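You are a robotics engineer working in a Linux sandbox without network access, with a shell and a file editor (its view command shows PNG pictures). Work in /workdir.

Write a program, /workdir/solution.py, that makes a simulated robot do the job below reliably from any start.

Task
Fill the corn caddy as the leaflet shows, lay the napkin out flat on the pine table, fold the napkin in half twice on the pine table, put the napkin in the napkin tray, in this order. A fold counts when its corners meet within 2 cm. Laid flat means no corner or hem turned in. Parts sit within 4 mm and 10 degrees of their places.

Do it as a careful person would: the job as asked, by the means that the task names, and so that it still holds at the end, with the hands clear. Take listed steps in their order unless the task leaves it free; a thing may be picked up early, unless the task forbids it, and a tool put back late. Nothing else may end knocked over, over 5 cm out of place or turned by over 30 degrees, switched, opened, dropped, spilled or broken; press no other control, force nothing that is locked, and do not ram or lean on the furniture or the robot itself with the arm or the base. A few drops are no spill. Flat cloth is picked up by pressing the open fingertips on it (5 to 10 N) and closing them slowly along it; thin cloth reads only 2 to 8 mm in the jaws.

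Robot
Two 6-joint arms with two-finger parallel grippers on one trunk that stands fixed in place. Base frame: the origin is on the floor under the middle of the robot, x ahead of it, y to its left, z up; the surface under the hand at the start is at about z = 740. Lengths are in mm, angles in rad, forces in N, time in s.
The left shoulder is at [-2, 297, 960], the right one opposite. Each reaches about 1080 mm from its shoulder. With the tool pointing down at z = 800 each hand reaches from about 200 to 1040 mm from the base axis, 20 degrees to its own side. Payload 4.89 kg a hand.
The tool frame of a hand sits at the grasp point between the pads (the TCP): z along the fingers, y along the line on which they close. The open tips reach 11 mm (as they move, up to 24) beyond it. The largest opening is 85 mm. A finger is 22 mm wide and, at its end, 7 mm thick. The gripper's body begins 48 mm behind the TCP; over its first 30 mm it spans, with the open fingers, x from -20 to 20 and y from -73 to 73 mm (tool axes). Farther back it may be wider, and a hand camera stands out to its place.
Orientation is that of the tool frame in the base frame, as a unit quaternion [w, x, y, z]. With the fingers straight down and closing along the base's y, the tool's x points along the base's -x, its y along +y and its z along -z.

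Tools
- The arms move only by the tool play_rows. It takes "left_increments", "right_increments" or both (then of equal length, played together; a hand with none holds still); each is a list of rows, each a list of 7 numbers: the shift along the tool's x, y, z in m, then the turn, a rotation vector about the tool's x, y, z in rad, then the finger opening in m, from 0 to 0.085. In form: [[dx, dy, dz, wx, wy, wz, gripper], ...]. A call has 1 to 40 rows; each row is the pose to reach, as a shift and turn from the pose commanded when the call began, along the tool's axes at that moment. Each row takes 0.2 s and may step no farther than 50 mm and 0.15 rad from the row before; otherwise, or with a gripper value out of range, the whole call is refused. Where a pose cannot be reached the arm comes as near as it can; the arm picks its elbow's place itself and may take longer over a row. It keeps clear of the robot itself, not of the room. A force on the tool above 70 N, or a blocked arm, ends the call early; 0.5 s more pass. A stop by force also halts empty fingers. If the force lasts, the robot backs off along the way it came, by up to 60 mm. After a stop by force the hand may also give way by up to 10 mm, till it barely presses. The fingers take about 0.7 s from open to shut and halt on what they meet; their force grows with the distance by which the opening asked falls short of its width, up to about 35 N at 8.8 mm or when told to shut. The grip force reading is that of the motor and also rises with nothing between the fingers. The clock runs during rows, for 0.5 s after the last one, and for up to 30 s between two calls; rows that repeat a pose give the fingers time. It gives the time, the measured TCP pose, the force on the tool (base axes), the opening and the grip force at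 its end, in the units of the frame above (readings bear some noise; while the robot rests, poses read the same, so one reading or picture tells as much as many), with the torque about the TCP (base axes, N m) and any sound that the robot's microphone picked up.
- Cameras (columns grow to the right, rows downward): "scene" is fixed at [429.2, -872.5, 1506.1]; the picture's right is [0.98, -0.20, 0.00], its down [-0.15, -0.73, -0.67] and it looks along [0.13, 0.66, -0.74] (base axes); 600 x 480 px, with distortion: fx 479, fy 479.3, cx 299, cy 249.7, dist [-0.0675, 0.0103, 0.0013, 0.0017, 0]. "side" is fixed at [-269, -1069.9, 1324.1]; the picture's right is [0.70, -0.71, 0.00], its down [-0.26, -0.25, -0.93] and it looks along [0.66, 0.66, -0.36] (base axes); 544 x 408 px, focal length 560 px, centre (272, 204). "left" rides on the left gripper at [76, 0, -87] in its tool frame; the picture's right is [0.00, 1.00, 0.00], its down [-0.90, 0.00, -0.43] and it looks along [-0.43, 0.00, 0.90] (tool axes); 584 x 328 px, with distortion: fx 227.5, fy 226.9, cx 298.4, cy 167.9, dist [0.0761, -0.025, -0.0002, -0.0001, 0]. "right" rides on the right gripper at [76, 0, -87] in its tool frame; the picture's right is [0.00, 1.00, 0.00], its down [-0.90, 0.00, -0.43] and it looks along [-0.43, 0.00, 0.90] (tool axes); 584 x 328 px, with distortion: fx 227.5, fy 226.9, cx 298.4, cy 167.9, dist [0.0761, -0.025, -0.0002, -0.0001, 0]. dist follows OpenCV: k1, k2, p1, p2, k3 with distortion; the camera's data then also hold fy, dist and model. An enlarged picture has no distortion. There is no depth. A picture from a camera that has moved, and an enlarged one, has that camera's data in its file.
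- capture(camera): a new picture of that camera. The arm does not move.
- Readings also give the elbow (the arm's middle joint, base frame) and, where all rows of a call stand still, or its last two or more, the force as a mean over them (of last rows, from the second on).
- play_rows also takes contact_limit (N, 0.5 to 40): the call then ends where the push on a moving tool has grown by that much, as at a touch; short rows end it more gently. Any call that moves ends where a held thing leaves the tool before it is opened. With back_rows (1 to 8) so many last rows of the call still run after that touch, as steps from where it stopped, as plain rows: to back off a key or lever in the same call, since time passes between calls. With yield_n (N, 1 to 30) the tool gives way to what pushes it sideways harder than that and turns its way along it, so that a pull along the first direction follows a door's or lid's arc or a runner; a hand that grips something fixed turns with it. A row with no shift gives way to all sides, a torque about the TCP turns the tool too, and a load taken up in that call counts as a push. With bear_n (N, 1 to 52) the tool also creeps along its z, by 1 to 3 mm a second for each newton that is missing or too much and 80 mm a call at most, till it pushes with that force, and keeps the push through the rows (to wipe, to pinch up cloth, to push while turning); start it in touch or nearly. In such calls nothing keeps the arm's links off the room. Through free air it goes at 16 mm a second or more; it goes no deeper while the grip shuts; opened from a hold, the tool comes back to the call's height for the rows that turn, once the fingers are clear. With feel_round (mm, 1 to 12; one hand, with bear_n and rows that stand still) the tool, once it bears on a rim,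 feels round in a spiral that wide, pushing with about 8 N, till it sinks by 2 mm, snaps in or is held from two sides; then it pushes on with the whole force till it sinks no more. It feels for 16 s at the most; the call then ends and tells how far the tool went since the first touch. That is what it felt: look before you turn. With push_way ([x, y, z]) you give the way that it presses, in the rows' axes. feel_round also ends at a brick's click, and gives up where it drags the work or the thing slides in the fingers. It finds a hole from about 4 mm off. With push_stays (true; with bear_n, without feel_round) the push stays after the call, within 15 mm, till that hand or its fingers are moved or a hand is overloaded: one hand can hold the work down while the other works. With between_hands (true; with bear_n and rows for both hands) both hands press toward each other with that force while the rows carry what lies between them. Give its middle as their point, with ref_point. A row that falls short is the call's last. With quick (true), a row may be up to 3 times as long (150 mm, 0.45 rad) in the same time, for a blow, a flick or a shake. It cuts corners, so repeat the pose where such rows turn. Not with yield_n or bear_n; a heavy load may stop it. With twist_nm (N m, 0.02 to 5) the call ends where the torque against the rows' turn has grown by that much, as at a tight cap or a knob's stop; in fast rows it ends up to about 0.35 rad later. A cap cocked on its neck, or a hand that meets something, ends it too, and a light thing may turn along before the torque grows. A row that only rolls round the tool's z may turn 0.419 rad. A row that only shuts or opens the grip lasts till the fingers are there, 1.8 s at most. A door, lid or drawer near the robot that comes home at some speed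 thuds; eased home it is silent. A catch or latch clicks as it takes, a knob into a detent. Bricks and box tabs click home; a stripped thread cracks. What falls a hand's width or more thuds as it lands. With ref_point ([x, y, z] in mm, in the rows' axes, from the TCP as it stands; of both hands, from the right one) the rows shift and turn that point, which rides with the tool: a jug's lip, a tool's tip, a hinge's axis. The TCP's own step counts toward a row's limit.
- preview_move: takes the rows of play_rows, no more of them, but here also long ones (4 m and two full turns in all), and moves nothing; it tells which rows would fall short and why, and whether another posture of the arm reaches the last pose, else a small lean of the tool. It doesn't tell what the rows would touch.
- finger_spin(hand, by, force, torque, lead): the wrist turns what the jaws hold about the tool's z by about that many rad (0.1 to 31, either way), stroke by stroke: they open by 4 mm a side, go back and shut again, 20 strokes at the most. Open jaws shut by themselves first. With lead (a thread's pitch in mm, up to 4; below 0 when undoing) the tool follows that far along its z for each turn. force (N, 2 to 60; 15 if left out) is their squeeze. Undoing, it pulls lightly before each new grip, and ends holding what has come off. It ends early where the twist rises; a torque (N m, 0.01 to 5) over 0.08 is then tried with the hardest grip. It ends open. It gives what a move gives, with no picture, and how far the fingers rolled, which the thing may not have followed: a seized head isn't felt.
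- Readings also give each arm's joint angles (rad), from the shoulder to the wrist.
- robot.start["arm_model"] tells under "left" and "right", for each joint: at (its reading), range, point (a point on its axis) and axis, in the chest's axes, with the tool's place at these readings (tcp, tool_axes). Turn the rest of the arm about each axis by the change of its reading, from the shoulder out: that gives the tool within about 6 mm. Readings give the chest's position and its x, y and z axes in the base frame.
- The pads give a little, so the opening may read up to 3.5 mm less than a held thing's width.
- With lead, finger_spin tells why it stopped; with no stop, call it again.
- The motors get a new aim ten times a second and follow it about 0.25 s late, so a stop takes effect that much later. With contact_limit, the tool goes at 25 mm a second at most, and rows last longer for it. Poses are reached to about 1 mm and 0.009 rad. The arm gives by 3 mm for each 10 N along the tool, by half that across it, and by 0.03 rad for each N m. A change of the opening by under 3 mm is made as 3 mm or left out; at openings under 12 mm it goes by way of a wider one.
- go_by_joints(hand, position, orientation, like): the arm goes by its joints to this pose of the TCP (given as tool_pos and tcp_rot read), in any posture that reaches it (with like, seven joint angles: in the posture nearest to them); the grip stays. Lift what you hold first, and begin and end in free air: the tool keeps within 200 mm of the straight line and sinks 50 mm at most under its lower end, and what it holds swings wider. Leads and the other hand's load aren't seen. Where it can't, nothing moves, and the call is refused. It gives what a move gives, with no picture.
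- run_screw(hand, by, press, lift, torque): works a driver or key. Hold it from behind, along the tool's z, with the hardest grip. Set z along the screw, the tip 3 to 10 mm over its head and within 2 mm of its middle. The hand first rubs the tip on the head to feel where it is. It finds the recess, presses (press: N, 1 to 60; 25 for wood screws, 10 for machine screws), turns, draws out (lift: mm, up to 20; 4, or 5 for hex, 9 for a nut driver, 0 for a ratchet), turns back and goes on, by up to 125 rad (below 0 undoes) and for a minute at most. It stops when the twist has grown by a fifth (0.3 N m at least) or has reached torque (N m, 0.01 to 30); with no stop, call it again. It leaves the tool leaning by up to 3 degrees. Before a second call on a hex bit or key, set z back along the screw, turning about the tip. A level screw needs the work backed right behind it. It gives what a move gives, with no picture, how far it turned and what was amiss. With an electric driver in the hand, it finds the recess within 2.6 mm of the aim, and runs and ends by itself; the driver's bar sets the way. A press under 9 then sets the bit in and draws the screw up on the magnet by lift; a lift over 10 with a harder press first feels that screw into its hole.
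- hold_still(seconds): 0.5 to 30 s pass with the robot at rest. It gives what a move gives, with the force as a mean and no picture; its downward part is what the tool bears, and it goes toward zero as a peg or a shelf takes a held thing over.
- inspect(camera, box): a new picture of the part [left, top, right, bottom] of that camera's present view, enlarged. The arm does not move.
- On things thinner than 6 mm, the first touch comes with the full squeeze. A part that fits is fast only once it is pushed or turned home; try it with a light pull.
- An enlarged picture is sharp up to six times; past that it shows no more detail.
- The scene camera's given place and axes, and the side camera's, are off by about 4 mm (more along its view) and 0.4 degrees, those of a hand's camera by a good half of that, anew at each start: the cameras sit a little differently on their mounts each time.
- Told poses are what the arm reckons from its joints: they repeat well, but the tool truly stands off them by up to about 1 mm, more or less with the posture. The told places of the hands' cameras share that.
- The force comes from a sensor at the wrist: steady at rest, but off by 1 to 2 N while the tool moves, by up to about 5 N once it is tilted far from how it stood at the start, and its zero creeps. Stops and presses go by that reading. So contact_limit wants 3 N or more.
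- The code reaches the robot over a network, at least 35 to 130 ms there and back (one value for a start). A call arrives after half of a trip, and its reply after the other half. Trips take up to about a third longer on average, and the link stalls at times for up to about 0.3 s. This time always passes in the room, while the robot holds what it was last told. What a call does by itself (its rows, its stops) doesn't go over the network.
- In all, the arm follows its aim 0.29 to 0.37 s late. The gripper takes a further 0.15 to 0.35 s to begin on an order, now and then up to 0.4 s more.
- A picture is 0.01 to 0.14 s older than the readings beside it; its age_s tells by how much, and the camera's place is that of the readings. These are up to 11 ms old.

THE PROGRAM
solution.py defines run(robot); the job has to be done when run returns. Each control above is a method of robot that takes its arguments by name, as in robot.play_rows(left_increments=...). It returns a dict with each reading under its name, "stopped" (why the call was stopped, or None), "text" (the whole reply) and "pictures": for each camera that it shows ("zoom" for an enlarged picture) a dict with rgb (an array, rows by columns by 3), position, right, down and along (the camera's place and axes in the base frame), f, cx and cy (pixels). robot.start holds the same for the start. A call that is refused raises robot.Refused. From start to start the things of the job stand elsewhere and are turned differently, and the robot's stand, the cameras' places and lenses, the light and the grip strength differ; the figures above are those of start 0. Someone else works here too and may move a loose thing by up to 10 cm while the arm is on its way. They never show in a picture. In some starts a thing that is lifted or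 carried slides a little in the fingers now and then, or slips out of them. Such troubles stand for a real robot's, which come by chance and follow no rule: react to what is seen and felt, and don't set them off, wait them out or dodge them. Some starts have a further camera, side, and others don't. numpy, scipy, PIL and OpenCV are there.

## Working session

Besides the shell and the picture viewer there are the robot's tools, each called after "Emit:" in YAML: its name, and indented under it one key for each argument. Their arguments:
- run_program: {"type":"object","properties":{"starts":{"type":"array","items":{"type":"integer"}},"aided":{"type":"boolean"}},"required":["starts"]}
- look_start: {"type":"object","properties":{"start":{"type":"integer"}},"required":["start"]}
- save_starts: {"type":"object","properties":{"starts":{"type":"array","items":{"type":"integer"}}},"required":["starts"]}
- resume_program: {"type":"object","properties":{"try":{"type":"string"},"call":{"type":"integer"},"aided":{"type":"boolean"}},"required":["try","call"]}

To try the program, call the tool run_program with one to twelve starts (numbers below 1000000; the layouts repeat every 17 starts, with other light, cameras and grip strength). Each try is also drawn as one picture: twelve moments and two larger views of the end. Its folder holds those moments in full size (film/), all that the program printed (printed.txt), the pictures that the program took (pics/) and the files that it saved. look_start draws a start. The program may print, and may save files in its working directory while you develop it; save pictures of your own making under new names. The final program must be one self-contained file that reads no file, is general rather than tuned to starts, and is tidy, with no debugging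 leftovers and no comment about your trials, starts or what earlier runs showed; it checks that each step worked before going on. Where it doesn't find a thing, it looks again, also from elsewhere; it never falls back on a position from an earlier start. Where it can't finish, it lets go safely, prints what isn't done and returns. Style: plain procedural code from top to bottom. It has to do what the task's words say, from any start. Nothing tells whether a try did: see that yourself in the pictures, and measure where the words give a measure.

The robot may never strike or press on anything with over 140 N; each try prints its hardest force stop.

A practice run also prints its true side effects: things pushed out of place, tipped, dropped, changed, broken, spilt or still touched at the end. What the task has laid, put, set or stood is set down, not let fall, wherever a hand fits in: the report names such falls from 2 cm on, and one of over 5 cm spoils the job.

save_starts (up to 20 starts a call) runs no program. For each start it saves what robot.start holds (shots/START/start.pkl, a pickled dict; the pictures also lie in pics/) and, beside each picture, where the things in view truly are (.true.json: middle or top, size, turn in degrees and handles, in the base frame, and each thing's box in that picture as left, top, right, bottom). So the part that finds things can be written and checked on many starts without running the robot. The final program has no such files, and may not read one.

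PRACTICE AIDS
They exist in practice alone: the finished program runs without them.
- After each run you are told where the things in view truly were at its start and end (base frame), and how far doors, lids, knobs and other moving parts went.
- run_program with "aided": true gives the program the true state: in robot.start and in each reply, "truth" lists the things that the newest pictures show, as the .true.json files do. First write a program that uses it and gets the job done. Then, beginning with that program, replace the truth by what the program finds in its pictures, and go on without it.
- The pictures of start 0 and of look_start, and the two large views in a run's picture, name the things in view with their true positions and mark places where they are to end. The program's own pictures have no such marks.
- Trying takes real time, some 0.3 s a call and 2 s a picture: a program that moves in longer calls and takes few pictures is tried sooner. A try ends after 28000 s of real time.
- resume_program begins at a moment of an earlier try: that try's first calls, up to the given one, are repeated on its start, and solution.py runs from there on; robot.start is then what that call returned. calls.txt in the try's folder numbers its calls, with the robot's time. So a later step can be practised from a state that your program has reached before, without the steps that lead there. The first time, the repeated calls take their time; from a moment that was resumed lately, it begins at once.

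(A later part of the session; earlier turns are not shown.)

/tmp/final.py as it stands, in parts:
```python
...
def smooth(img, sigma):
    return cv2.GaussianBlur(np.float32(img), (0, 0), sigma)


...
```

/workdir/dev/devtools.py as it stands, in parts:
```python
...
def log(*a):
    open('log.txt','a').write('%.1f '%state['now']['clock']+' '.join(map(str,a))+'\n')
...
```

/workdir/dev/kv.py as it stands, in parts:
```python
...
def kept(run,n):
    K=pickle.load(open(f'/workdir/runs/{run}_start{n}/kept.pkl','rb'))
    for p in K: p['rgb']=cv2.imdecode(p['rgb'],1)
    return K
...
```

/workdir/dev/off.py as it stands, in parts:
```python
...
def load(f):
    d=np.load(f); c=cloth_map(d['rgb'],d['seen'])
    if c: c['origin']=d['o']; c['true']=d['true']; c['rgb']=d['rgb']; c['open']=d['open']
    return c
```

Emit:
run_program:
  starts: [52,54,55,56,58,60,61,62,64,65,66,67]
  aided: true

```text
start 52: the program ran to its end; ended at 597 s after 338 calls; force stops 0; side effects: none; picture: runs/060_start52/film.png
truly, at the start (base frame, mm): corn caddy middle [504.0, -323.0, 756.0], turned -90.0 degrees; salt shaker middle [671.0, -564.0, 757.0], turned 8.0 degrees; chili shaker middle [660.0, -464.0, 757.0], turned 171.0 degrees; lavender shaker middle [765.0, -459.0, 772.0], turned 2.0 degrees; butter cup middle [634.0, -326.0, 772.0], turned -105.0 degrees; butter cup lid middle [827.0, -289.0, 752.0], turned 101.0 degrees; corn holder middle [737.0, -273.0, 761.0], turned -146.0 degrees; corn holder middle [754.0, -222.0, 749.0], turned 2.0 degrees; napkin middle [686.0, 20.0, 762.0], its own corners [[660.0, -83.0, 741.0], [605.0, 23.0, 742.0], [780.0, 108.0, 741.0], [678.0, 28.0, 777.0]], 21% lying open; pine table top [798.0, -190.0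, 740.0], turned 90.0 degrees; napkin tray top [548.0, 330.0, 746.0], turned -98.0 degrees; napkin tray middle [548.0, 330.0, 755.0], turned -98.0 degrees; seasoning board middle [672.0, -307.0, 758.0], turned -90.0 degrees; sachet middle [588.0, -820.0, 751.0], turned -90.0 degrees; blue t-shirt middle [788.0, -816.0, 768.0], its own corners (two of the hem, then the upper outer ends) [[725.0, -798.0, 742.0], [754.0, -885.0, 742.0], [784.0, -912.0, 741.0], [744.0, -733.0, 741.0]], the middle of its top edge [888.0, -837.0, 742.0], 20% lying open
truly, at the end (base frame, mm): corn caddy middle [504.0, -323.0, 756.0], turned -90.0 degrees; salt shaker middle [535.0, -252.0, 778.0], turned -99.0 degrees; chili shaker middle [534.0, -323.0, 778.0], turned 71.0 degrees; lavender shaker middle [765.0, -459.0, 772.0], turned 2.0 degrees; butter cup middle [634.0, -326.0, 772.0], turned -105.0 degrees; butter cup lid middle [827.0, -289.0, 752.0], turned 101.0 degrees; corn holder middle [737.0, -273.0, 761.0], turned -146.0 degrees; corn holder middle [754.0, -222.0, 749.0], turned 2.0 degrees; napkin middle [686.0, 20.0, 762.0], its own corners [[660.0, -83.0, 741.0], [605.0, 23.0, 742.0], [780.0, 108.0, 741.0], [678.0, 28.0, 777.0]], 21% lying open; pine table top [798.0, -190.0, 740.0], turned 90.0 degrees; napkin tray top [548.0, 330.0, 746.0], turned -98.0 degrees; napkin tray middle [548.0, 330.0, 755.0], turned -98.0 degrees
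Not done: the caddy lacks: lavender, cup, lid, holder, holder; the napkin was left alone

start 54: the program ran to its end; ended at 652 s after 428 calls; force stops 0; side effects: none; picture: runs/060_start54/film.png
truly, at the start (base frame, mm): corn caddy middle [456.0, -397.0, 756.0], turned -91.0 degrees; salt shaker middle [674.0, -576.0, 757.0], turned 177.0 degrees; chili shaker middle [750.0, -474.0, 772.0], turned -11.0 degrees; lavender shaker middle [596.0, -561.0, 772.0], turned 15.0 degrees; butter cup middle [702.0, -383.0, 772.0], turned 4.0 degrees; butter cup lid middle [598.0, -371.0, 764.0], turned -93.0 degrees; corn holder middle [666.0, -323.0, 761.0], turned 38.0 degrees; corn holder middle [633.0, -320.0, 761.0], turned -23.0 degrees; napkin middle [586.0, -90.0, 761.0], its own corners [[578.0, -178.0, 741.0], [508.0, -97.0, 741.0], [652.0, 10.0, 741.0], [605.0, -73.0, 793.0]], 22% lying open; pine table top [748.0, -290.0, 740.0], turned 90.0 degrees; napkin tray top [521.0, 263.0, 746.0], turned -92.0 degrees; seasoning board middle [632.0, -408.0, 758.0], turned -93.0 degrees; napkin tray middle [521.0, 263.0, 755.0], turned -92.0 degrees
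truly, at the end (base frame, mm): corn caddy middle [457.0, -396.0, 756.0], turned -92.0 degrees; salt shaker middle [490.0, -327.0, 778.0], turned 9.0 degrees; chili shaker middle [488.0, -397.0, 778.0], turned -11.0 degrees; lavender shaker middle [485.0, -466.0, 778.0], turned 15.0 degrees; butter cup middle [424.0, -395.0, 766.0], turned 3.0 degrees; butter cup lid middle [423.0, -395.0, 792.0], turned -93.0 degrees; corn holder middle [427.0, -325.0, 783.0], turned 10.0 degrees; corn holder middle [421.0, -466.0, 783.0], turned 100.0 degrees; napkin middle [532.0, 265.0, 749.0], its own corners [[440.0, 184.0, 748.0], [443.0, 191.0, 757.0], [444.0, 188.0, 747.0], [441.0, 188.0, 748.0]], 26% lying open; pine table top [748.0, -290.0, 740.0], turned 90.0 degrees; napkin tray top [521.0, 263.0, 746.0], turned -92.0 degrees; seasoning board middle [633.0, -407.0, 758.0], turned -93.0 degrees; napkin tray middle [521.0, 263.0, 755.0], turned -92.0 degrees
Done: the caddy is filled and the napkin lies folded in its tray.

start 55: the program ran to its end; ended at 1391 s after 710 calls; force stops 0; side effects: none; picture: runs/060_start55/film.png
truly, at the start (base frame, mm): corn caddy middle [504.0, -331.0, 756.0], turned -90.0 degrees; salt shaker middle [663.0, -150.0, 757.0], turned -175.0 degrees; chili shaker middle [664.0, -356.0, 784.0], turned -95.0 degrees; lavender shaker middle [742.0, -467.0, 772.0], turned -15.0 degrees; butter cup middle [806.0, -223.0, 760.0], turned -61.0 degrees; butter cup lid middle [625.0, -291.0, 764.0], turned 87.0 degrees; corn holder middle [609.0, -435.0, 749.0], turned 7.0 degrees; corn holder middle [698.0, -266.0, 761.0], turned -178.0 degrees; napkin middle [591.0, 30.0, 760.0], its own corners [[593.0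, -67.0, 741.0], [513.0, 19.0, 741.0], [682.0, 113.0, 741.0], [598.0, 34.0, 788.0]], 23% lying open; pine table top [798.0, -190.0, 740.0], turned 90.0 degrees; napkin tray top [568.0, 337.0, 746.0], turned -80.0 degrees; seasoning board middle [693.0, -320.0, 758.0], turned -90.0 degrees; napkin tray middle [568.0, 337.0, 755.0], turned -80.0 degrees
truly, at the end (base frame, mm): corn caddy middle [504.0, -331.0, 756.0], turned -90.0 degrees; salt shaker middle [535.0, -262.0, 778.0], turned 131.0 degrees; chili shaker middle [534.0, -331.0, 778.0], turned -96.0 degrees; lavender shaker middle [533.0, -401.0, 778.0], turned -14.0 degrees; butter cup middle [470.0, -331.0, 766.0], turned -61.0 degrees; butter cup lid middle [470.0, -331.0, 792.0], turned 87.0 degrees; corn holder middle [469.0, -400.0, 783.0], turned 28.0 degrees; corn holder middle [471.0, -261.0, 783.0], turned -16.0 degrees; napkin middle [574.0, 347.0, 749.0], its own corners [[495.0, 259.0, 754.0], [496.0, 258.0, 747.0], [496.0, 258.0, 748.0], [497.0, 256.0, 748.0]], 26% lying open; pine table top [798.0, -190.0, 740.0], turned 90.0 degrees; napkin tray top [568.0, 337.0, 746.0], turned -80.0 degrees; seasoning board middle [693.0, -320.0, 758.0], turned -90.0 degrees; napkin tray middle [568.0, 337.0, 755.0], turned -80.0 degrees
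Done: the caddy is filled and the napkin lies folded in its tray.

start 56: the program ran to its end; ended at 545 s after 339 calls; force stops 0; side effects: none; picture: runs/060_start56/film.png
truly, at the start (base frame, mm): corn caddy middle [491.0, -309.0, 756.0], turned -92.0 degrees; salt shaker middle [734.0, -144.0, 757.0], turned -178.0 degrees; chili shaker middle [680.0, -482.0, 772.0], turned -16.0 degrees; lavender shaker middle [625.0, -377.0, 784.0], turned -70.0 degrees; butter cup middle [770.0, -446.0, 768.0], turned -77.0 degrees; butter cup lid middle [657.0, -284.0, 764.0], turned -90.0 degrees; corn holder middle [817.0, -323.0, 749.0], turned -176.0 degrees; corn holder middle [732.0, -285.0, 761.0], turned 129.0 degrees; napkin middle [657.0, 58.0, 758.0], its own corners [[651.0, -37.0, 741.0], [584.0, 43.0, 741.0], [735.0, 146.0, 741.0], [741.0, 28.0, 770.0]], 25% lying open; pine table top [798.0, -190.0, 740.0], turned 90.0 degrees; napkin tray top [577.0, 358.0, 746.0], turned -76.0 degrees; seasoning board middle [693.0, -320.0, 758.0], turned -90.0 degrees; napkin tray middle [577.0, 358.0, 755.0], turned -76.0 degrees
truly, at the end (base frame, mm): corn caddy middle [491.0, -310.0, 756.0], turned -92.0 degrees; salt shaker middle [524.0, -240.0, 778.0], turned 17.0 degrees; chili shaker middle [520.0, -311.0, 778.0], turned -16.0 degrees; lavender shaker middle [518.0, -380.0, 778.0], turned -69.0 degrees; butter cup middle [458.0, -308.0, 766.0], turned -77.0 degrees; butter cup lid middle [457.0, -308.0, 792.0], turned -90.0 degrees; corn holder middle [459.0, -238.0, 783.0], turned 59.0 degrees; corn holder middle [454.0, -377.0, 783.0], turned 54.0 degrees; napkin middle [571.0, 365.0, 748.0], its own corners [[678.0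, 306.0, 752.0], [669.0, 304.0, 748.0], [673.0, 301.0, 749.0], [673.0, 303.0, 749.0]], 26% lying open; pine table top [798.0, -190.0, 740.0], turned 90.0 degrees; napkin tray top [577.0, 358.0, 746.0], turned -76.0 degrees; seasoning board middle [693.0, -320.0, 758.0], turned -90.0 degrees; napkin tray middle [577.0, 358.0, 755.0], turned -76.0 degrees
Done: the caddy is filled and the napkin lies folded in its tray.

start 58: the program ran to its end; ended at 884 s after 492 calls; force stops 0; side effects: none; picture: runs/060_start58/film.png
truly, at the start (base frame, mm): corn caddy middle [497.0, -351.0, 756.0], turned -95.0 degrees; salt shaker middle [735.0, -291.0, 784.0], turned -165.0 degrees; chili shaker middle [582.0, -479.0, 757.0], turned -91.0 degrees; lavender shaker middle [813.0, -413.0, 772.0], turned -62.0 degrees; butter cup middle [657.0, -406.0, 772.0], turned -90.0 degrees; butter cup lid middle [657.0, -334.0, 764.0], turned -90.0 degrees; corn holder middle [685.0, -537.0, 749.0], turned 82.0 degrees; corn holder middle [787.0, -295.0, 749.0], turned -23.0 degrees; napkin middle [669.0, -66.0, 761.0], its own corners [[677.0, -168.0, 741.0], [585.0, -100.0, 741.0], [731.0, 40.0, 741.0], [752.0, -67.0, 747.0]], 23% lying open; pine table top [798.0, -240.0, 740.0], turned 90.0 degrees; napkin tray top [552.0, 272.0, 746.0], turned -95.0 degrees; napkin tray middle [552.0, 272.0, 755.0], turned -95.0 degrees; seasoning board middle [693.0, -370.0, 758.0], turned -90.0 degrees
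truly, at the end (base frame, mm): corn caddy middle [497.0, -351.0, 756.0], turned -95.0 degrees; salt shaker middle [534.0, -285.0, 778.0], turned -165.0 degrees; chili shaker middle [527.0, -354.0, 778.0], turned -81.0 degrees; lavender shaker middle [521.0, -424.0, 778.0], turned -62.0 degrees; butter cup middle [464.0, -347.0, 766.0], turned -94.0 degrees; butter cup lid middle [463.0, -347.0, 792.0], turned -89.0 degrees; corn holder middle [469.0, -277.0, 783.0], turned -137.0 degrees; corn holder middle [456.0, -416.0, 783.0], turned -29.0 degrees; napkin middle [560.0, 284.0, 748.0], its own corners [[461.0, 220.0, 753.0], [463.0, 216.0, 746.0], [462.0, 210.0, 747.0], [462.0, 219.0, 749.0]], 27% lying open; pine table top [798.0, -240.0, 740.0], turned 90.0 degrees; napkin tray top [552.0, 272.0, 746.0], turned -95.0 degrees; seasoning board middle [693.0, -370.0, 758.0], turned -90.0 degrees; napkin tray middle [552.0, 272.0, 755.0], turned -95.0 degrees
Done: the caddy is filled and the napkin lies folded in its tray.

start 60: the program ran to its end; ended at 750 s after 450 calls; force stops 0; side effects: none; picture: runs/060_start60/film.png
truly, at the start (base frame, mm): corn caddy middle [401.0, -364.0, 756.0], turned -86.0 degrees; salt shaker middle [693.0, -307.0, 772.0], turned -80.0 degrees; chili shaker middle [590.0, -306.0, 784.0], turned -144.0 degrees; lavender shaker middle [488.0, -328.0, 760.0], turned 98.0 degrees; butter cup middle [601.0, -531.0, 760.0], turned -110.0 degrees; butter cup lid middle [543.0, -422.0, 764.0], turned -97.0 degrees; corn holder middle [707.0, -382.0, 749.0], turned 44.0 degrees; corn holder middle [669.0, -228.0, 749.0], turned -145.0 degrees; napkin middle [551.0, 22.0, 762.0], its own corners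 [[541.0, -70.0, 741.0], [478.0, 13.0, 741.0], [619.0, 113.0, 741.0], [576.0, 41.0, 790.0]], 21% lying open; pine table top [698.0, -240.0, 740.0], turned 90.0 degrees; napkin tray top [477.0, 320.0, 746.0], turned -67.0 degrees; seasoning board middle [593.0, -370.0, 758.0], turned -90.0 degrees; napkin tray middle [477.0, 320.0, 755.0], turned -67.0 degrees; sachet middle [488.0, -870.0, 751.0], turned -90.0 degrees
truly, at the end (base frame, mm): corn caddy middle [401.0, -364.0, 756.0], turned -86.0 degrees; salt shaker middle [426.0, -291.0, 778.0], turned -80.0 degrees; chili shaker middle [430.0, -362.0, 778.0], turned -143.0 degrees; lavender shaker middle [436.0, -431.0, 778.0], turned 44.0 degrees; butter cup middle [368.0, -366.0, 766.0], turned -110.0 degrees; butter cup lid middle [367.0, -366.0, 792.0], turned -81.0 degrees; corn holder middle [361.0, -297.0, 783.0], turned -71.0 degrees; corn holder middle [372.0, -435.0, 783.0], turned 111.0 degrees; napkin middle [483.0, 331.0, 749.0], its own corners [[426.0, 229.0, 747.0], [420.0, 230.0, 748.0], [425.0, 225.0, 748.0], [423.0, 230.0, 747.0]], 26% lying open; pine table top [698.0, -240.0, 740.0], turned 90.0 degrees; napkin tray top [477.0, 320.0, 746.0], turned -67.0 degrees; seasoning board middle [593.0, -370.0, 758.0], turned -90.0 degrees; napkin tray middle [477.0, 320.0, 755.0], turned -67.0 degrees
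Done: the caddy is filled and the napkin lies folded in its tray.

start 61: the program ran to its end; ended at 604 s after 415 calls; force stops 0; side effects: none; picture: runs/060_start61/film.png
truly, at the start (base frame, mm): corn caddy middle [369.0, -424.0, 756.0], turned -89.0 degrees; salt shaker middle [605.0, -366.0, 784.0], turned 150.0 degrees; chili shaker middle [678.0, -463.0, 772.0], turned -117.0 degrees; lavender shaker middle [599.0, -581.0, 757.0], turned 6.0 degrees; butter cup middle [552.0, -458.0, 772.0], turned 149.0 degrees; butter cup lid middle [502.0, -385.0, 764.0], turned -84.0 degrees; corn holder middle [462.0, -602.0, 749.0], turned 146.0 degrees; corn holder middle [563.0, -562.0, 749.0], turned 127.0 degrees; napkin middle [580.0, -84.0, 763.0], its own corners [[577.0, -181.0, 741.0], [503.0, -107.0, 741.0], [643.0, 3.0, 741.0], [589.0, -79.0, 803.0]], 22% lying open; pine table top [648.0, -290.0, 740.0], turned 90.0 degrees; napkin tray top [435.0, 234.0, 746.0], turned -71.0 degrees; seasoning board middle [542.0, -417.0, 758.0], turned -84.0 degrees; napkin tray middle [435.0, 234.0, 755.0], turned -71.0 degrees; sachet middle [438.0, -920.0, 751.0], turned -90.0 degrees; blue t-shirt middle [638.0, -916.0, 768.0], its own corners (two of the hem, then the upper outer ends) [[575.0, -898.0, 742.0], [604.0, -985.0, 742.0], [634.0, -1012.0, 741.0], [594.0, -833.0, 741.0]], the middle of its top edge [738.0, -937.0, 742.0], 20% lying open
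truly, at the end (base frame, mm): corn caddy middle [369.0, -422.0, 756.0], turned -89.0 degrees; salt shaker middle [398.0, -351.0, 778.0], turned 150.0 degrees; chili shaker middle [400.0, -422.0, 778.0], turned -118.0 degrees; lavender shaker middle [400.0, -492.0, 778.0], turned -45.0 degrees; butter cup middle [335.0, -423.0, 766.0], turned 150.0 degrees; butter cup lid middle [335.0, -423.0, 792.0], turned -84.0 degrees; corn holder middle [334.0, -352.0, 783.0], turned 179.0 degrees; corn holder middle [336.0, -493.0, 783.0], turned -75.0 degrees; napkin middle [439.0, 245.0, 749.0], its own corners [[377.0, 144.0, 751.0], [377.0, 144.0, 747.0], [380.0, 138.0, 750.0], [377.0, 140.0, 750.0]], 26% lying open; pine table top [648.0, -290.0, 740.0], turned 90.0 degrees; napkin tray top [435.0, 234.0, 746.0], turned -71.0 degrees; seasoning board middle [542.0, -417.0, 758.0], turned -84.0 degrees; napkin tray middle [435.0, 234.0, 755.0], turned -71.0 degrees
Done: the caddy is filled and the napkin lies folded in its tray.

start 62: the program ran to its end; ended at 1473 s after 717 calls; force stops 0; side effects: none; picture: runs/060_start62/film.png
truly, at the start (base frame, mm): corn caddy middle [318.0, -331.0, 756.0], turned -94.0 degrees; salt shaker middle [531.0, -254.0, 784.0], turned -120.0 degrees; chili shaker middle [612.0, -430.0, 757.0], turned 89.0 degrees; lavender shaker middle [621.0, -239.0, 772.0], turned -121.0 degrees; butter cup middle [464.0, -509.0, 760.0], turned 149.0 degrees; butter cup lid middle [447.0, -366.0, 764.0], turned -73.0 degrees; corn holder middle [664.0, -298.0, 749.0], turned 21.0 degrees; corn holder middle [520.0, -413.0, 761.0], turned -135.0 degrees; napkin middle [439.0, 38.0, 761.0], its own corners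 [[450.0, -60.0, 741.0], [362.0, 9.0, 741.0], [498.0, 124.0, 741.0], [488.0, 30.0, 796.0]], 24% lying open; pine table top [598.0, -190.0, 740.0], turned 90.0 degrees; napkin tray top [349.0, 335.0, 746.0], turned -83.0 degrees; seasoning board middle [491.0, -327.0, 758.0], turned -92.0 degrees; caddy leaflet middle [808.0, -222.0, 873.0], turned -86.0 degrees; blue t-shirt middle [588.0, -816.0, 768.0], its own corners (two of the hem, then the upper outer ends) [[525.0, -798.0, 742.0], [554.0, -885.0, 742.0], [584.0, -912.0, 741.0], [544.0, -733.0, 741.0]], the middle of its top edge [688.0, -837.0, 742.0], 20% lying open
truly, at the end (base frame, mm): corn caddy middle [318.0, -331.0, 756.0], turned -94.0 degrees; salt shaker middle [353.0, -263.0, 778.0], turned -120.0 degrees; chili shaker middle [348.0, -333.0, 778.0], turned 81.0 degrees; lavender shaker middle [344.0, -403.0, 778.0], turned -121.0 degrees; butter cup middle [284.0, -329.0, 766.0], turned 152.0 degrees; butter cup lid middle [284.0, -329.0, 792.0], turned -73.0 degrees; corn holder middle [279.0, -399.0, 783.0], turned -27.0 degrees; corn holder middle [288.0, -259.0, 783.0], turned 6.0 degrees; napkin middle [454.0, -11.0, 742.0], its own corners [[625.0, 168.0, 742.0], [273.0, 150.0, 741.0], [336.0, -189.0, 741.0], [627.0, -184.0, 741.0]], 92% lying open; pine table top [598.0, -190.0, 740.0], turned 90.0 degrees; napkin tray top [349.0, 335.0, 746.0], turned -83.0 degrees; seasoning board middle [491.0, -327.0, 758.0], turned -92.0 degrees; napkin tray middle [349.0, 335.0, 755.0], turned -83.0 degrees
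Not done: the napkin is not laid flat, folded or put in its tray

start 64: the program ran to its end; ended at 603 s after 396 calls; force stops 2, the hardest at 70 N; side effects: none; picture: runs/060_start64/film.png
truly, at the start (base frame, mm): corn caddy middle [356.0, -407.0, 756.0], turned -84.0 degrees; salt shaker middle [560.0, -371.0, 784.0], turned -120.0 degrees; chili shaker middle [591.0, -501.0, 784.0], turned 148.0 degrees; lavender shaker middle [504.0, -457.0, 784.0], turned 128.0 degrees; butter cup middle [673.0, -355.0, 760.0], turned 153.0 degrees; butter cup lid middle [656.0, -441.0, 752.0], turned -14.0 degrees; corn holder middle [547.0, -555.0, 749.0], turned 71.0 degrees; corn holder middle [485.0, -355.0, 761.0], turned -56.0 degrees; napkin middle [518.0, -53.0, 762.0], its own corners [[496.0, -134.0, 741.0], [435.0, -51.0, 741.0], [605.0, 16.0, 741.0], [528.0, -65.0, 801.0]], 22% lying open; pine table top [648.0, -290.0, 740.0], turned 90.0 degrees; napkin tray top [436.0, 259.0, 746.0], turned -90.0 degrees; seasoning board middle [527.0, -409.0, 758.0], turned -91.0 degrees; napkin tray middle [436.0, 259.0, 755.0], turned -90.0 degrees
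truly, at the end (base frame, mm): corn caddy middle [356.0, -407.0, 756.0], turned -84.0 degrees; salt shaker middle [379.0, -335.0, 778.0], turned -119.0 degrees; chili shaker middle [387.0, -404.0, 778.0], turned 148.0 degrees; lavender shaker middle [393.0, -474.0, 778.0], turned 128.0 degrees; butter cup middle [323.0, -410.0, 766.0], turned 154.0 degrees; butter cup lid middle [323.0, -410.0, 792.0], turned -14.0 degrees; corn holder middle [329.0, -480.0, 783.0], turned 8.0 degrees; corn holder middle [315.0, -341.0, 783.0], turned 5.0 degrees; napkin middle [438.0, 278.0, 749.0], its own corners [[342.0, 206.0, 754.0], [341.0, 210.0, 747.0], [342.0, 199.0, 747.0], [344.0, 207.0, 749.0]], 26% lying open; pine table top [648.0, -290.0, 740.0], turned 90.0 degrees; napkin tray top [436.0, 260.0, 746.0], turned -90.0 degrees; seasoning board middle [528.0, -409.0, 758.0], turned -91.0 degrees; napkin tray middle [436.0, 260.0, 755.0], turned -90.0 degrees
Done: the caddy is filled and the napkin lies folded in its tray.

start 65: the program ran to its end; ended at 507 s after 372 calls; force stops 1, the hardest at 70 N; side effects: none; picture: runs/060_start65/film.png
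truly, at the start (base frame, mm): corn caddy middle [348.0, -305.0, 756.0], turned -85.0 degrees; salt shaker middle [538.0, -462.0, 772.0], turned -68.0 degrees; chili shaker middle [674.0, -233.0, 772.0], turned 150.0 degrees; lavender shaker middle [495.0, -273.0, 784.0], turned 7.0 degrees; butter cup middle [564.0, -353.0, 772.0], turned 122.0 degrees; butter cup lid middle [678.0, -393.0, 752.0], turned 172.0 degrees; corn holder middle [597.0, -268.0, 761.0], turned -16.0 degrees; corn holder middle [460.0, -381.0, 751.0], turned 16.0 degrees; napkin middle [558.0, 48.0, 759.0], its own corners [[532.0, -73.0, 741.0], [474.0, 30.0, 741.0], [631.0, 127.0, 741.0], [570.0, 65.0, 791.0]], 23% lying open; pine table top [648.0, -190.0, 740.0], turned 90.0 degrees; napkin tray top [389.0, 361.0, 746.0], turned -88.0 degrees; seasoning board middle [551.0, -317.0, 758.0], turned -92.0 degrees; caddy leaflet middle [868.0, -239.0, 873.0], turned -90.0 degrees; napkin tray middle [389.0, 361.0, 755.0], turned -88.0 degrees
truly, at the end (base frame, mm): corn caddy middle [348.0, -305.0, 756.0], turned -85.0 degrees; salt shaker middle [373.0, -232.0, 778.0], turned -68.0 degrees; chili shaker middle [379.0, -302.0, 778.0], turned 152.0 degrees; lavender shaker middle [385.0, -372.0, 778.0], turned 8.0 degrees; butter cup middle [315.0, -309.0, 766.0], turned 122.0 degrees; butter cup lid middle [315.0, -308.0, 792.0], turned 171.0 degrees; corn holder middle [308.0, -239.0, 783.0], turned -6.0 degrees; corn holder middle [321.0, -378.0, 783.0], turned 98.0 degrees; napkin middle [400.0, 377.0, 748.0], its own corners [[309.0, 300.0, 749.0], [312.0, 297.0, 747.0], [313.0, 295.0, 748.0], [310.0, 297.0, 749.0]], 26% lying open; pine table top [648.0, -190.0, 740.0],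 turned 90.0 degrees; napkin tray top [389.0, 361.0, 746.0], turned -88.0 degrees; seasoning board middle [551.0, -317.0, 758.0], turned -92.0 degrees; napkin tray middle [389.0, 361.0, 755.0], turned -88.0 degrees
Done: the caddy is filled and the napkin lies folded in its tray.

start 66: the program ran to its end; ended at 722 s after 439 calls; force stops 0; side effects: none; picture: runs/060_start66/film.png
truly, at the start (base frame, mm): corn caddy middle [451.0, -371.0, 756.0], turned -96.0 degrees; salt shaker middle [750.0, -456.0, 772.0], turned 146.0 degrees; chili shaker middle [639.0, -541.0, 772.0], turned -103.0 degrees; lavender shaker middle [759.0, -283.0, 757.0], turned -85.0 degrees; butter cup middle [578.0, -447.0, 772.0], turned -101.0 degrees; butter cup lid middle [593.0, -323.0, 764.0], turned 117.0 degrees; corn holder middle [771.0, -375.0, 749.0], turned -75.0 degrees; corn holder middle [648.0, -231.0, 749.0], turned -15.0 degrees; napkin middle [618.0, -101.0, 760.0], its own corners [[594.0, -194.0, 741.0], [546.0, -98.0, 741.0], [706.0, -40.0, 741.0], [631.0, -86.0, 785.0]], 23% lying open; pine table top [748.0, -240.0, 740.0], turned 90.0 degrees; napkin tray top [529.0, 294.0, 746.0], turned -106.0 degrees; seasoning board middle [630.0, -379.0, 758.0], turned -87.0 degrees; napkin tray middle [529.0, 294.0, 755.0], turned -106.0 degrees
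truly, at the end (base frame, mm): corn caddy middle [451.0, -371.0, 756.0], turned -96.0 degrees; salt shaker middle [488.0, -305.0, 778.0], turned 146.0 degrees; chili shaker middle [481.0, -374.0, 778.0], turned -103.0 degrees; lavender shaker middle [473.0, -444.0, 778.0], turned -135.0 degrees; butter cup middle [417.0, -368.0, 766.0], turned -86.0 degrees; butter cup lid middle [417.0, -369.0, 792.0], turned 177.0 degrees; corn holder middle [410.0, -437.0, 783.0], turned 116.0 degrees; corn holder middle [425.0, -299.0, 783.0], turned 114.0 degrees; napkin middle [537.0, 308.0, 749.0], its own corners [[426.0, 260.0, 760.0], [430.0, 259.0, 758.0], [429.0, 261.0, 749.0], [428.0, 264.0, 747.0]], 26% lying open; pine table top [748.0, -240.0, 740.0], turned 90.0 degrees; napkin tray top [529.0, 294.0, 746.0], turned -106.0 degrees; seasoning board middle [630.0, -379.0, 758.0], turned -87.0 degrees; napkin tray middle [529.0, 294.0, 755.0], turned -106.0 degrees
Done: the caddy is filled and the napkin lies folded in its tray.

start 67: the program ran to its end; ended at 538 s after 361 calls; force stops 0; side effects: none; picture: runs/060_start67/film.png
truly, at the start (base frame, mm): corn caddy middle [394.0, -413.0, 756.0], turned -86.0 degrees; salt shaker middle [685.0, -452.0, 772.0], turned -47.0 degrees; chili shaker middle [535.0, -577.0, 772.0], turned -37.0 degrees; lavender shaker middle [566.0, -461.0, 784.0], turned 82.0 degrees; butter cup middle [720.0, -371.0, 760.0], turned 39.0 degrees; butter cup lid middle [535.0, -362.0, 764.0], turned 133.0 degrees; corn holder middle [627.0, -307.0, 761.0], turned -101.0 degrees; corn holder middle [610.0, -452.0, 761.0], turned -175.0 degrees; napkin middle [498.0, -70.0, 762.0], its own corners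 [[470.0, -162.0, 741.0], [439.0, -85.0, 741.0], [588.0, -22.0, 742.0], [530.0, -66.0, 787.0]], 22% lying open; pine table top [698.0, -290.0, 740.0], turned 90.0 degrees; napkin tray top [442.0, 249.0, 746.0], turned -85.0 degrees; seasoning board middle [593.0, -417.0, 758.0], turned -92.0 degrees; napkin tray middle [442.0, 249.0, 755.0], turned -85.0 degrees; sachet middle [488.0, -920.0, 751.0], turned -90.0 degrees
truly, at the end (base frame, mm): corn caddy middle [394.0, -413.0, 756.0], turned -86.0 degrees; salt shaker middle [420.0, -341.0, 778.0], turned -47.0 degrees; chili shaker middle [425.0, -412.0, 778.0], turned -39.0 degrees; lavender shaker middle [429.0, -481.0, 778.0], turned 82.0 degrees; butter cup middle [361.0, -416.0, 766.0], turned 40.0 degrees; butter cup lid middle [360.0, -416.0, 792.0], turned 133.0 degrees; corn holder middle [366.0, -485.0, 783.0], turned -175.0 degrees; corn holder middle [355.0, -347.0, 783.0], turned -17.0 degrees; napkin middle [444.0, 263.0, 749.0], its own corners [[366.0, 178.0, 747.0], [363.0, 175.0, 748.0], [366.0, 172.0, 747.0], [365.0, 178.0, 748.0]], 26% lying open; pine table top [698.0, -290.0, 740.0], turned 90.0 degrees; napkin tray top [442.0, 249.0, 746.0], turned -85.0 degrees; seasoning board middle [593.0, -417.0, 758.0], turned -92.0 degrees; napkin tray middle [442.0, 249.0, 755.0], turned -85.0 degrees
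Done: the caddy is filled and the napkin lies folded in its tray.
```

```bash
cd /workdir; python3 dev/seq.py 060 | grep -v '^$'; grep -vE "^[0-9.]+ (held|caddy met|shut|sits|put down)" runs/060_start52/log.txt | cut -c1-200 | tail -50
```

```text
52 ! ! ! !
54 ! ! ! ! ! ! ! ! ! ! ! ! ! ! ! CADDY 1:.21 p ! 2:H69 p ! 3:.53 p ! 4:.68 T 5:.98f2/2 F1 6:H8 F2 7:H8 8:Q9 TR 9:Q12 **OK@581/1641**
55 ! ! ! ! ! CADDY 1:.24 p ! 2:.63 T 3:.96f2/4 F1 4:H13 F2 5:H13 L 6:.26 p Fe L 7:.40 p ! 8:.50 T 9:.90 p 10:.83 T L 11:.94 12:.98f14/12 p 13:.78 T 14:.91 T 15:.98f8/10 T 16:.91 p 17:.70 T 18:.88 p 19:.81 T 20:.91 T 21:.99f11/16 T 22:.92 p 23:.75 T 24:.90 p 25:.81 26:.83 T 27:.99f2/9 s 28:1.00f1/8 T 29:.99f2/10 s s s 30:1.00f2/6 F1 31:H11 32:H11 p 33:.83 T 34:.99f2/4 F1 35:H6 F2 36:H5 L 37:H57 38:H57 p 39:.77 T 40:.89 p 41:.75 T 42:.99f2/2 F1 43:H9 F2 44:H9 45:Q15 TR 46:Q7 **OK@1380/4185**
56 ! ! ! ! ! ! ! CADDY 1:.25 p ! 2:.56 p ! 3:.67 T 4:.88 T 5:1.00f2/4 F1 6:H7 F2 7:H8 8:Q11 TR 9:Q10 **OK@536/1424**
58 ! ! ! ! ! ! ! ! CADDY 1:.23 p ! 2:.23 p ! 3:.33 p Fe L 4:.32 p ! 5:.62 p ! 6:.73 T 7:.84 p 8:.83 T 9:1.00f2/5 F1 10:H10 F2 11:H10 L 12:H47 13:H47 p 14:.83 T 15:.99f2/4 F1 16:H22 F2 17:H22 18:Q19 TR 19:Q12 **OK@875/2414**
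60 ! ! ! ! ! ! ! ! ! CADDY 1:.21 p ! 2:.32 p ! 3:.55 T 4:.97f4/6 F1 5:H8 F2 6:H8 7:Q21 TR 8:Q30 9:none 10:Q30 p Fe ! L 11:.25 p ! 12:.30 p ! 13:.70 T 14:.99f4/3 F1 15:H5 F2 16:H5 17:H5 18:Q11 TR 19:Q7 **OK@740/2212**
61 ! ! ! ! ! ! ! ! ! ! CADDY 1:.22 p ! 2:.22 p ! 3:.46 p 4:.42 p ! 5:.40 p ! 6:.73 T 7:.98f4/2 F1 8:H11 F2 9:H11 10:Q14 TR 11:Q7 **OK@595/1788**
62 ! ! ! ! ! ! ! ! ! ! ! ! ! CADDY 1:.24 p ! 2:.50 p ! 3:.66 p 4:.80 5:.99f4/1 F1 6:H4 F2 7:H47 8:H47 p Fe L 9:.39 p ! 10:.77 p 11:.83 12:.96f28/1 p 13:.82 p 14:.78 p 15:.83 16:1.00f2/3 F1 17:H5 F2 18:Q28 19:Q28 p Fe ! L 20:.40 p ! 21:.51 p ! 22:.67 p 23:.81 24:.98f2/7 s 25:.98f2/7 p 26:.86 27:.93 s ! s s s 28:.81 p 29:.85 30:1.00f3/3 F1 31:H2 F2 32:H10 33:H10 p Fe L 34:.37 p ! 35:.50 p ! 36:.56 p ! 37:.63 p ! 38:.80 p 39:.84 40:.92 s ! s ! s s ! 41:.88 p 42:.90 43:.99f3/7 s ! 44:.89 45:.89 p 46:.83 47:.92 **FAIL@1463/4408**
64 ! ! ! ! ! ! ! ! CADDY 1:.22 p ! 2:.59 T L 3:.65 p ! ! ! 4:.70 T 5:.97f4/3 F1 6:H8 F2 7:H8 8:Q12 TR 9:Q11 **OK@593/1577**
65 ! ! ! ! ! ! ! ! ! CADDY 1:.22 p ! 2:.55 p 3:.78 T 4:.99f1/4 F1 5:H3 F2 6:H5 7:Q9 TR 8:Q6 **OK@497/1330**
66 ! ! ! ! ! ! ! ! CADDY 1:.23 p ! 2:.53 T 3:.95f2/7 s 4:.98f2/4 F1 5:H11 F2 6:H10 7:.25 8:.25 p Fe L 9:.39 p ! 10:.34 p ! 11:.52 T 12:.95f26/8 T 13:.99f2/4 F1 14:H3 F2 15:H4 16:Q12 TR 17:Q14 **OK@712/2010**
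67 ! ! ! ! ! CADDY 1:.23 p ! 2:.50 p ! 3:.53 p ! 4:.68 T 5:.99f2/4 F1 6:H6 F2 7:H6 8:H6 9:Q6 TR 10:Q6 **OK@529/1455**
67.0 DETECT salt None None
86.3 examine chili met 0.55 0.41 mark 0.98 sunk 0.00 moved 0.5 ERR [0.4 0.3 0.4] tilt 92/90
86.3 grip chili ('erect', np.float64(0.0), 6, 48)
104.3 stopped play_rows stopped in row 6 (right hand): the force on the tool changed by as much as was asked; the commanded pose now lies on the row's line, as far along as the tool got
112.2 examine chili met 0.62 0.61 mark 0.95 sunk 0.00 moved 1.0 ERR [ 0.4 -0.1  0.8] tilt 0/0
112.2 grip chili ('seat', np.float64(0.0), 0, 48)
129.3 stopped play_rows stopped in row 4 (right hand): the force on the tool changed by as much as was asked; the commanded pose now lies on the row's line, as far along as the tool got
129.3 seat 1 yaw 0 short 0.1 [0.3, -0.3, 0.3]
135.5 examine chili met 0.64 0.64 mark 0.99 sunk 0.00 moved 1.3 ERR [0.2 0.5 1.8] tilt 0/0
141.0 examine lavender None
149.6 DETECT holder (array([ 753., -238.,  747.]), np.float64(0.55), np.float64(0.88)) [754.0, -222.0, 749.0]
149.6 DETECT salt (array([ 669., -554.,  763.]), np.float64(0.47), np.float64(0.09)) [671.0, -564.0, 757.0]
166.5 examine lavender None
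176.7 DETECT salt (array([ 669., -553.,  762.]), np.float64(0.48), np.float64(0.2)) [671.0, -564.0, 757.0]
195.8 examine lavender None
217.2 examine salt met 0.61 0.65 mark 0.98 sunk 0.00 moved 1.2 ERR [-0.1  0.3  0.5] tilt 89/90
217.2 grip salt ('erect', np.float64(0.0), -84, 48)
236.5 stopped play_rows stopped in row 6 (right hand): the force on the tool changed by as much as was asked; the commanded pose now lies on the row's line, as far along as the tool got
244.5 examine salt met 0.65 0.58 mark 0.97 sunk 0.00 moved 2.4 ERR [0.  0.2 1.3] tilt 0/0
244.5 grip salt ('seat', np.float64(0.0), 0, 48)
261.8 stopped play_rows stopped in row 4 (right hand): the force on the tool changed by as much as was asked; the commanded pose now lies on the row's line, as far along as the tool got
261.8 seat 0 yaw 0 short 1.9 [0.4, -0.2, 0.8]
268.5 examine salt None
276.8 DETECT lid (array([ 736., -266.,  760.]), np.float64(0.45), np.float64(0.24)) [827.0, -289.0, 752.0]
276.8 DETECT lavender None None
276.8 DETECT holder None None
296.9 examine salt met 0.64 0.65 mark 0.94 sunk 0.00 moved 1.7 ERR [0.1 0.1 2.4] tilt 0/0
303.9 DETECT lid None None
303.9 DETECT lavender None None
321.6 DETECT lid (array([ 733., -249.,  772.]), np.float64(0.53), np.float64(0.29)) [827.0, -289.0, 752.0]
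321.6 DETECT lavender (array([ 572., -795.,  786.]), np.float64(0.55), np.float64(0.84)) [765.0, -459.0, 772.0]
321.6 DETECT holder None None
342.7 examine lavender None
363.6 examine lavender None
384.8 examine lavender None
405.6 examine lavender None
427.6 examine lavender None
436.2 DETECT holder (array([ 753., -238.,  749.]), np.float64(0.56), np.float64(0.86)) [754.0, -222.0, 749.0]
449.0 examine lavender None
470.4 examine lavender None
491.3 examine lavender None
511.8 examine lavender None
533.0 examine lavender None
541.5 DETECT lid (array([ 746., -231.,  758.]), np.float64(0.39), np.float64(0.18)) [827.0, -289.0, 752.0]
541.5 DETECT lavender None None
541.5 DETECT holder None None
558.1 FELL [[420,429,1080],[667,30,1151]] [85.2, 84.8]  can: row 12 (row 12: joint 3 at its end (1 is at the shoulder); short by 7.0 mm and 0.035 rad)
559.9 FELL [[420,429,1080],[667,33,1149]] [85.2, 84.8]  can: row 1 (row 1: joint 3 at its end (1 is at the shoulder); short by 7.0 mm and 0.035 rad)
565.0 DETECT lavender (array([ 779., -471.,  755.]), np.float64(0.59), np.float64(0.17)) [765.0, -459.0, 772.0]
579.8 examine lavender None
```

```bash
cd /workdir && cat dev/caddytools.py dev/kv.py; ls runs/060_start52; grep -h -B3 -A2 "at 70 N" runs/060_start6[45]/log.txt | cut -c1-170
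```

```text
import pickle
KIND={'salt shaker':'salt','chili shaker':'chili','lavender shaker':'lavender','butter cup':'cup','butter cup lid':'lid','corn holder':'holder','corn caddy':'caddy','seasoning board':'board'}
def dev_keep(pic):
    state.setdefault('kept',[]).append({**{k:v for k,v in pic.items()},'truth':state.get('truth'),'mount':state['mount'].copy(),'clock':state['now']['clock']})
def dev_found(kind,found): pass
def true_of(item):
    c=[t for t in state.get('truth') or [] if KIND.get(t['name'])==item['kind']]
    return min(c,key=lambda t:dist(t['centre'],middle(item))) if c else None
def dev_error(item):
    t=true_of(item)
    return '' if not t else 'ERR %s tilt %.0f/%d'%((middle(item)-t['centre']).round(1),np.degrees(np.arccos(min(1,item['R'][2,2]))),t['tilt'])
def dev_check(kind,item):
    t=item and true_of(item)
    if not item or (t and dist(t['centre'],middle(item))>5): log('DETECT',kind,item and (middle(item).round(),round(item['met'],2),round(item['like'],2)),t and t['centre'])
    return item
def dev_save():
    keep=[{k:(cv2.imencode('.png',v)[1] if k=='rgb' else v) for k,v in p.items()} for p in state.get('kept',[])]
    pickle.dump(keep,open('kept.pkl','wb'))
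import sys,time; sys.path.insert(0,'/workdir/dev')
from dv import *
g=use('10_base.py','20_shapes.py','30_finding.py','35_survey.py','40_caddy.py'); exec(open('/workdir/dev/caddytools.py').read(),g)
g['dev_found']=lambda k,f:g.__setitem__('LAST',f); globals().update(g)
def kept(run,n):
    K=pickle.load(open(f'/workdir/runs/{run}_start{n}/kept.pkl','rb'))
    for p in K: p['rgb']=cv2.imdecode(p['rgb'],1)
    return K
def ready(p,m=None):
    return develop(mount(p,p['mount']['right'] if m is None else m))
def at(K,t): return [p for p in K if abs(p['clock']-t)<.25]
def draw(pic,items,s=1.5):
    im=cv2.resize(pic['rgb'],None,fx=s,fy=s,interpolation=cv2.INTER_CUBIC)
    for it in items:
        f=edges_near(it,pic,1,[o for o in items if o is not it])
        if f:
            for q in (project(pic,f['X'])+.5)*s-.5: cv2.circle(im,(int(q[0]*16),int(q[1]*16)),10,(0,255,255),-1,cv2.LINE_AA,4)
    return im
calls.txt
film
film.png
kept.pkl
log.txt
pics
printed.txt
solution.py
418.0 VIEW 3=0.65    real 903
418.0 PASS (array([1. , 0.1]), False, False)
439.8 pinch 0 [[288,42,765],[306,-170,765]] [1.5, 0.0]
448.7 stopped play_rows stopped in row 11 (right hand): the force on the tool passed its limit at 70 N (the readings are from after the stop); the commanded pose is now t
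449.7 pinch 1 [[288,42,766],[310,-166,766]] [1.5, 0.0]
461.9 stopped play_rows stopped in row 14 (right hand): the force on the tool passed its limit at 70 N (the readings are from after the stop); the commanded pose is now t
462.9 pinch 2 [[288,43,769],[312,-162,766]] [1.5, 1.5]
467.3 stopped play_rows stopped in row 1 (left hand): the force on the tool changed by as much as was asked; the commanded pose now lies on the row's line, as far along a
--
231.6 shut 17.6 34.6 short -0.1
241.0 stopped play_rows stopped in row 6 (right hand): the force on the tool changed by as much as was asked; the commanded pose now lies on the row's line, as far along 
241.0 put down short 0.0
241.7 stopped play_rows stopped in row 1 (right hand): the force on the tool passed its limit at 70 N (the readings are from after the stop); the commanded pose is now th
243.7 stopped play_rows stopped in row 4 (right hand): the held thing left the tool; the commanded pose is now the measured one
248.5 examine holder met 0.65 0.64 mark 1.00 sunk 0.00 moved 4.3 ERR [ 1.6 -1.2 -0.3] tilt 89/90
```

```bash
cd /workdir && cat > /tmp/k.py <<'E'
import sys; sys.path.insert(0,'/workdir/dev')
from kv import *
K=kept('060',52)
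print([round(p['clock']) for p in K][:60])
ims=[]
for p in K:
    if 135.6<p['clock']<141.1 or 64<p['clock']<67.1 and p['f']>260: ims.append(cv2.resize(p['rgb'],(584,328)))
ims=ims[:4]+[ims[0]*0]*(4-len(ims[:4]))
cv2.imwrite('/workdir/v/m.png',np.vstack([np.hstack(ims[:2]),np.hstack(ims[2:])])[...,::-1])
E
python3 /tmp/k.py; head -12 runs/060_start52/log.txt | cut -c1-200
```

```text
[4, 6, 8, 10, 13, 16, 16, 18, 18, 21, 21, 40, 42, 62, 62, 64, 64, 67, 67, 84, 86, 101, 110, 112, 123, 123, 125, 129, 133, 136, 139, 141, 145, 145, 147, 147, 150, 150, 164, 166, 171, 171, 174, 174, 177, 177, 194, 196, 199, 199, 202, 202, 204, 204, 215, 217, 233, 242, 244, 256]
12.6 calib [ 1.4 -1.4 -2.1] [-0.08 -0.04 -0.23] [0.87 0.27 0.81 0.17 0.86 0.05 0.84 0.15]
21.1 DETECT salt None None
42.2 examine chili met 0.56 0.51 mark 0.98 sunk 0.00 moved 0.9 ERR [-0.2 -0.4  0.2] tilt 89/90
42.2 sits 1 [ 131.6 -109.2   10.4] tilt 89.3
42.2 grip chili ('erect', np.float64(0.0), -101, 48)
50.5 shut 33.5 43.7 short -0.8
56.7 stopped play_rows stopped in row 19 (right hand): the held thing left the tool; the commanded pose is now the measured one
67.0 DETECT salt None None
86.3 examine chili met 0.55 0.41 mark 0.98 sunk 0.00 moved 0.5 ERR [0.4 0.3 0.4] tilt 92/90
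86.3 sits 1 [  27.  -167.9   12.1] tilt 92.1
86.3 grip chili ('erect', np.float64(0.0), 6, 48)
94.6 shut 34.0 43.7 short 0.6
```

View /workdir/v/m.png

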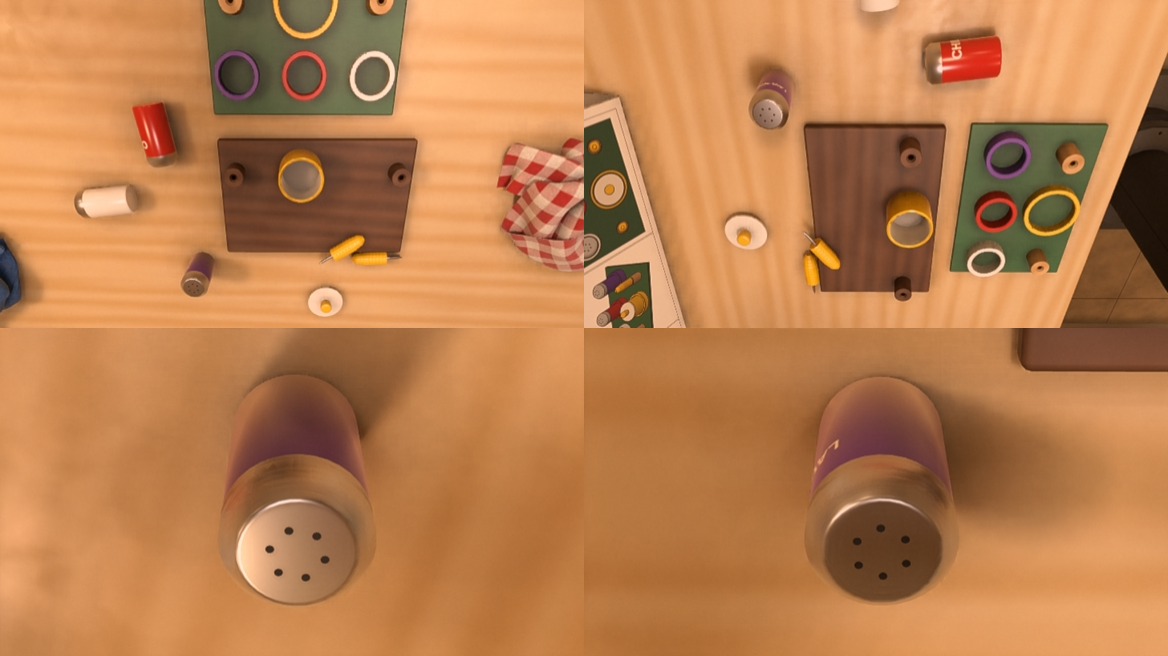

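```bash
cd /workdir && cat > /tmp/k.py <<'E'
import sys,glob; sys.path.insert(0,'/workdir/dev')
from kv import *
for d in sorted(glob.glob('/workdir/runs/0[56][30]_start*/kept.pkl')):
    run,n=d.split('/')[-2].split('_start'); K=pickle.load(open(d,'rb')); out=[]; sh=[]
    for p in K[:60:3]:
        rgb=cv2.imdecode(p['rgb'],1); L=np.log(smooth(rgb,0.6)+6)[::4,::4]
        t=np.dstack([L[...,0]-L[...,1],L[...,2]-L[...,1],L[...,1]])
        br=t[...,2]>np.percentile(t[...,2],80)-0.5
        pine=(np.abs(t[...,:2]-(0.21,-0.4))<(0.09,0.13)).all(2)&br
        w=br&(t[...,0]>0.03)&(t[...,1]<-0.15)
        out.append(np.median(t[w],0)); sh.append(pine.sum()/w.sum())
    out=np.array(out); print(run,n,np.percentile(out,10,axis=0).round(2),np.median(out,0).round(2),np.percentile(out,90,axis=0).round(2),np.percentile(sh,[10,50]).round(2))
E
python3 /tmp/k.py
python3 - <<'E'
import glob,cv2,numpy as np
res=[]
for f in sorted(glob.glob('/workdir/shots/*/pics/*right.png')+glob.glob('/workdir/shots/*/pics/*left.png')):
    rgb=cv2.imread(f)[...,::-1].astype(np.float32); L=np.log(cv2.blur(rgb,(3,3))+6)[::4,::4]
    t=np.dstack([L[...,0]-L[...,1],L[...,2]-L[...,1],L[...,1]])
    br=t[...,2]>np.percentile(t[...,2],80)-0.5; w=br&(t[...,0]>0.03)&(t[...,1]<-0.15)
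    res.append(np.median(t[w],0))
res=np.array(res); print(len(res),np.percentile(res,[0,5,25,50,75,95,100],axis=0).round(2).T)
E
```

```text
053 34 [ 0.22 -0.46  4.86] [ 0.23 -0.41  5.05] [ 0.27 -0.38  5.15] [0.54 0.77]
053 35 [ 0.19 -0.39  4.62] [ 0.2  -0.34  4.93] [ 0.25 -0.3   5.03] [0.45 0.86]
053 37 [ 0.16 -0.42  4.87] [ 0.17 -0.36  5.06] [ 0.2  -0.34  5.19] [0.76 0.91]
053 38 [ 0.14 -0.41  4.9 ] [ 0.15 -0.36  5.13] [ 0.18 -0.33  5.22] [0.46 0.83]
053 39 [ 0.17 -0.47  4.69] [ 0.19 -0.38  4.99] [ 0.22 -0.36  5.11] [0.61 0.89]
053 41 [ 0.17 -0.43  5.02] [ 0.18 -0.39  5.17] [ 0.2  -0.37  5.24] [0.67 0.88]
053 43 [ 0.13 -0.42  4.86] [ 0.14 -0.35  5.14] [ 0.18 -0.33  5.21] [0.43 0.73]
053 44 [ 0.19 -0.43  4.69] [ 0.2  -0.38  5.02] [ 0.23 -0.36  5.13] [0.56 0.88]
053 45 [ 0.22 -0.41  4.8 ] [ 0.23 -0.37  5.04] [ 0.26 -0.34  5.19] [0.53 0.82]
053 47 [ 0.18 -0.42  4.72] [ 0.2  -0.38  4.97] [ 0.23 -0.35  5.26] [0.4  0.85]
053 48 [ 0.2  -0.41  4.87] [ 0.21 -0.36  5.13] [ 0.28 -0.34  5.3 ] [0.31 0.77]
053 49 [ 0.17 -0.47  4.9 ] [ 0.18 -0.39  5.07] [ 0.22 -0.37  5.13] [0.69 0.82]
060 52 [ 0.35 -0.49  4.84] [ 0.36 -0.46  5.08] [ 0.39 -0.44  5.13] [0.01 0.06]
060 54 [ 0.16 -0.4   4.64] [ 0.17 -0.35  4.99] [ 0.22 -0.32  5.13] [0.39 0.9 ]
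060 55 [ 0.2  -0.47  4.64] [ 0.22 -0.43  4.89] [ 0.27 -0.4   5.1 ] [0.53 0.79]
060 56 [ 0.16 -0.37  4.86] [ 0.17 -0.34  5.2 ] [ 0.22 -0.32  5.27] [0.51 0.9 ]
060 58 [ 0.19 -0.43  4.75] [ 0.2  -0.4   4.91] [ 0.22 -0.38  5.01] [0.78 0.9 ]
060 60 [ 0.17 -0.49  4.8 ] [ 0.19 -0.4   5.07] [ 0.25 -0.35  5.19] [0.51 0.79]
060 61 [ 0.18 -0.45  4.71] [ 0.19 -0.39  4.96] [ 0.25 -0.36  5.13] [0.5  0.84]
060 62 [ 0.19 -0.42  4.89] [ 0.21 -0.39  5.06] [ 0.22 -0.36  5.18] [0.61 0.89]
060 64 [ 0.13 -0.39  4.8 ] [ 0.16 -0.35  4.99] [ 0.18 -0.33  5.24] [0.37 0.71]
060 65 [ 0.19 -0.44  4.4 ] [ 0.2  -0.39  4.68] [ 0.26 -0.36  4.83] [0.29 0.78]
060 66 [ 0.19 -0.41  4.78] [ 0.2  -0.37  5.08] [ 0.23 -0.35  5.25] [0.64 0.87]
060 67 [ 0.25 -0.48  4.73] [ 0.27 -0.41  5.08] [ 0.29 -0.39  5.14] [0.29 0.73]
74 [[ 0.07  0.16  0.18  0.2   0.22  0.24  0.28]
 [-0.43 -0.43 -0.41 -0.39 -0.37 -0.33 -0.31]
 [ 4.75  4.89  4.97  5.05  5.14  5.27  5.4 ]]
```

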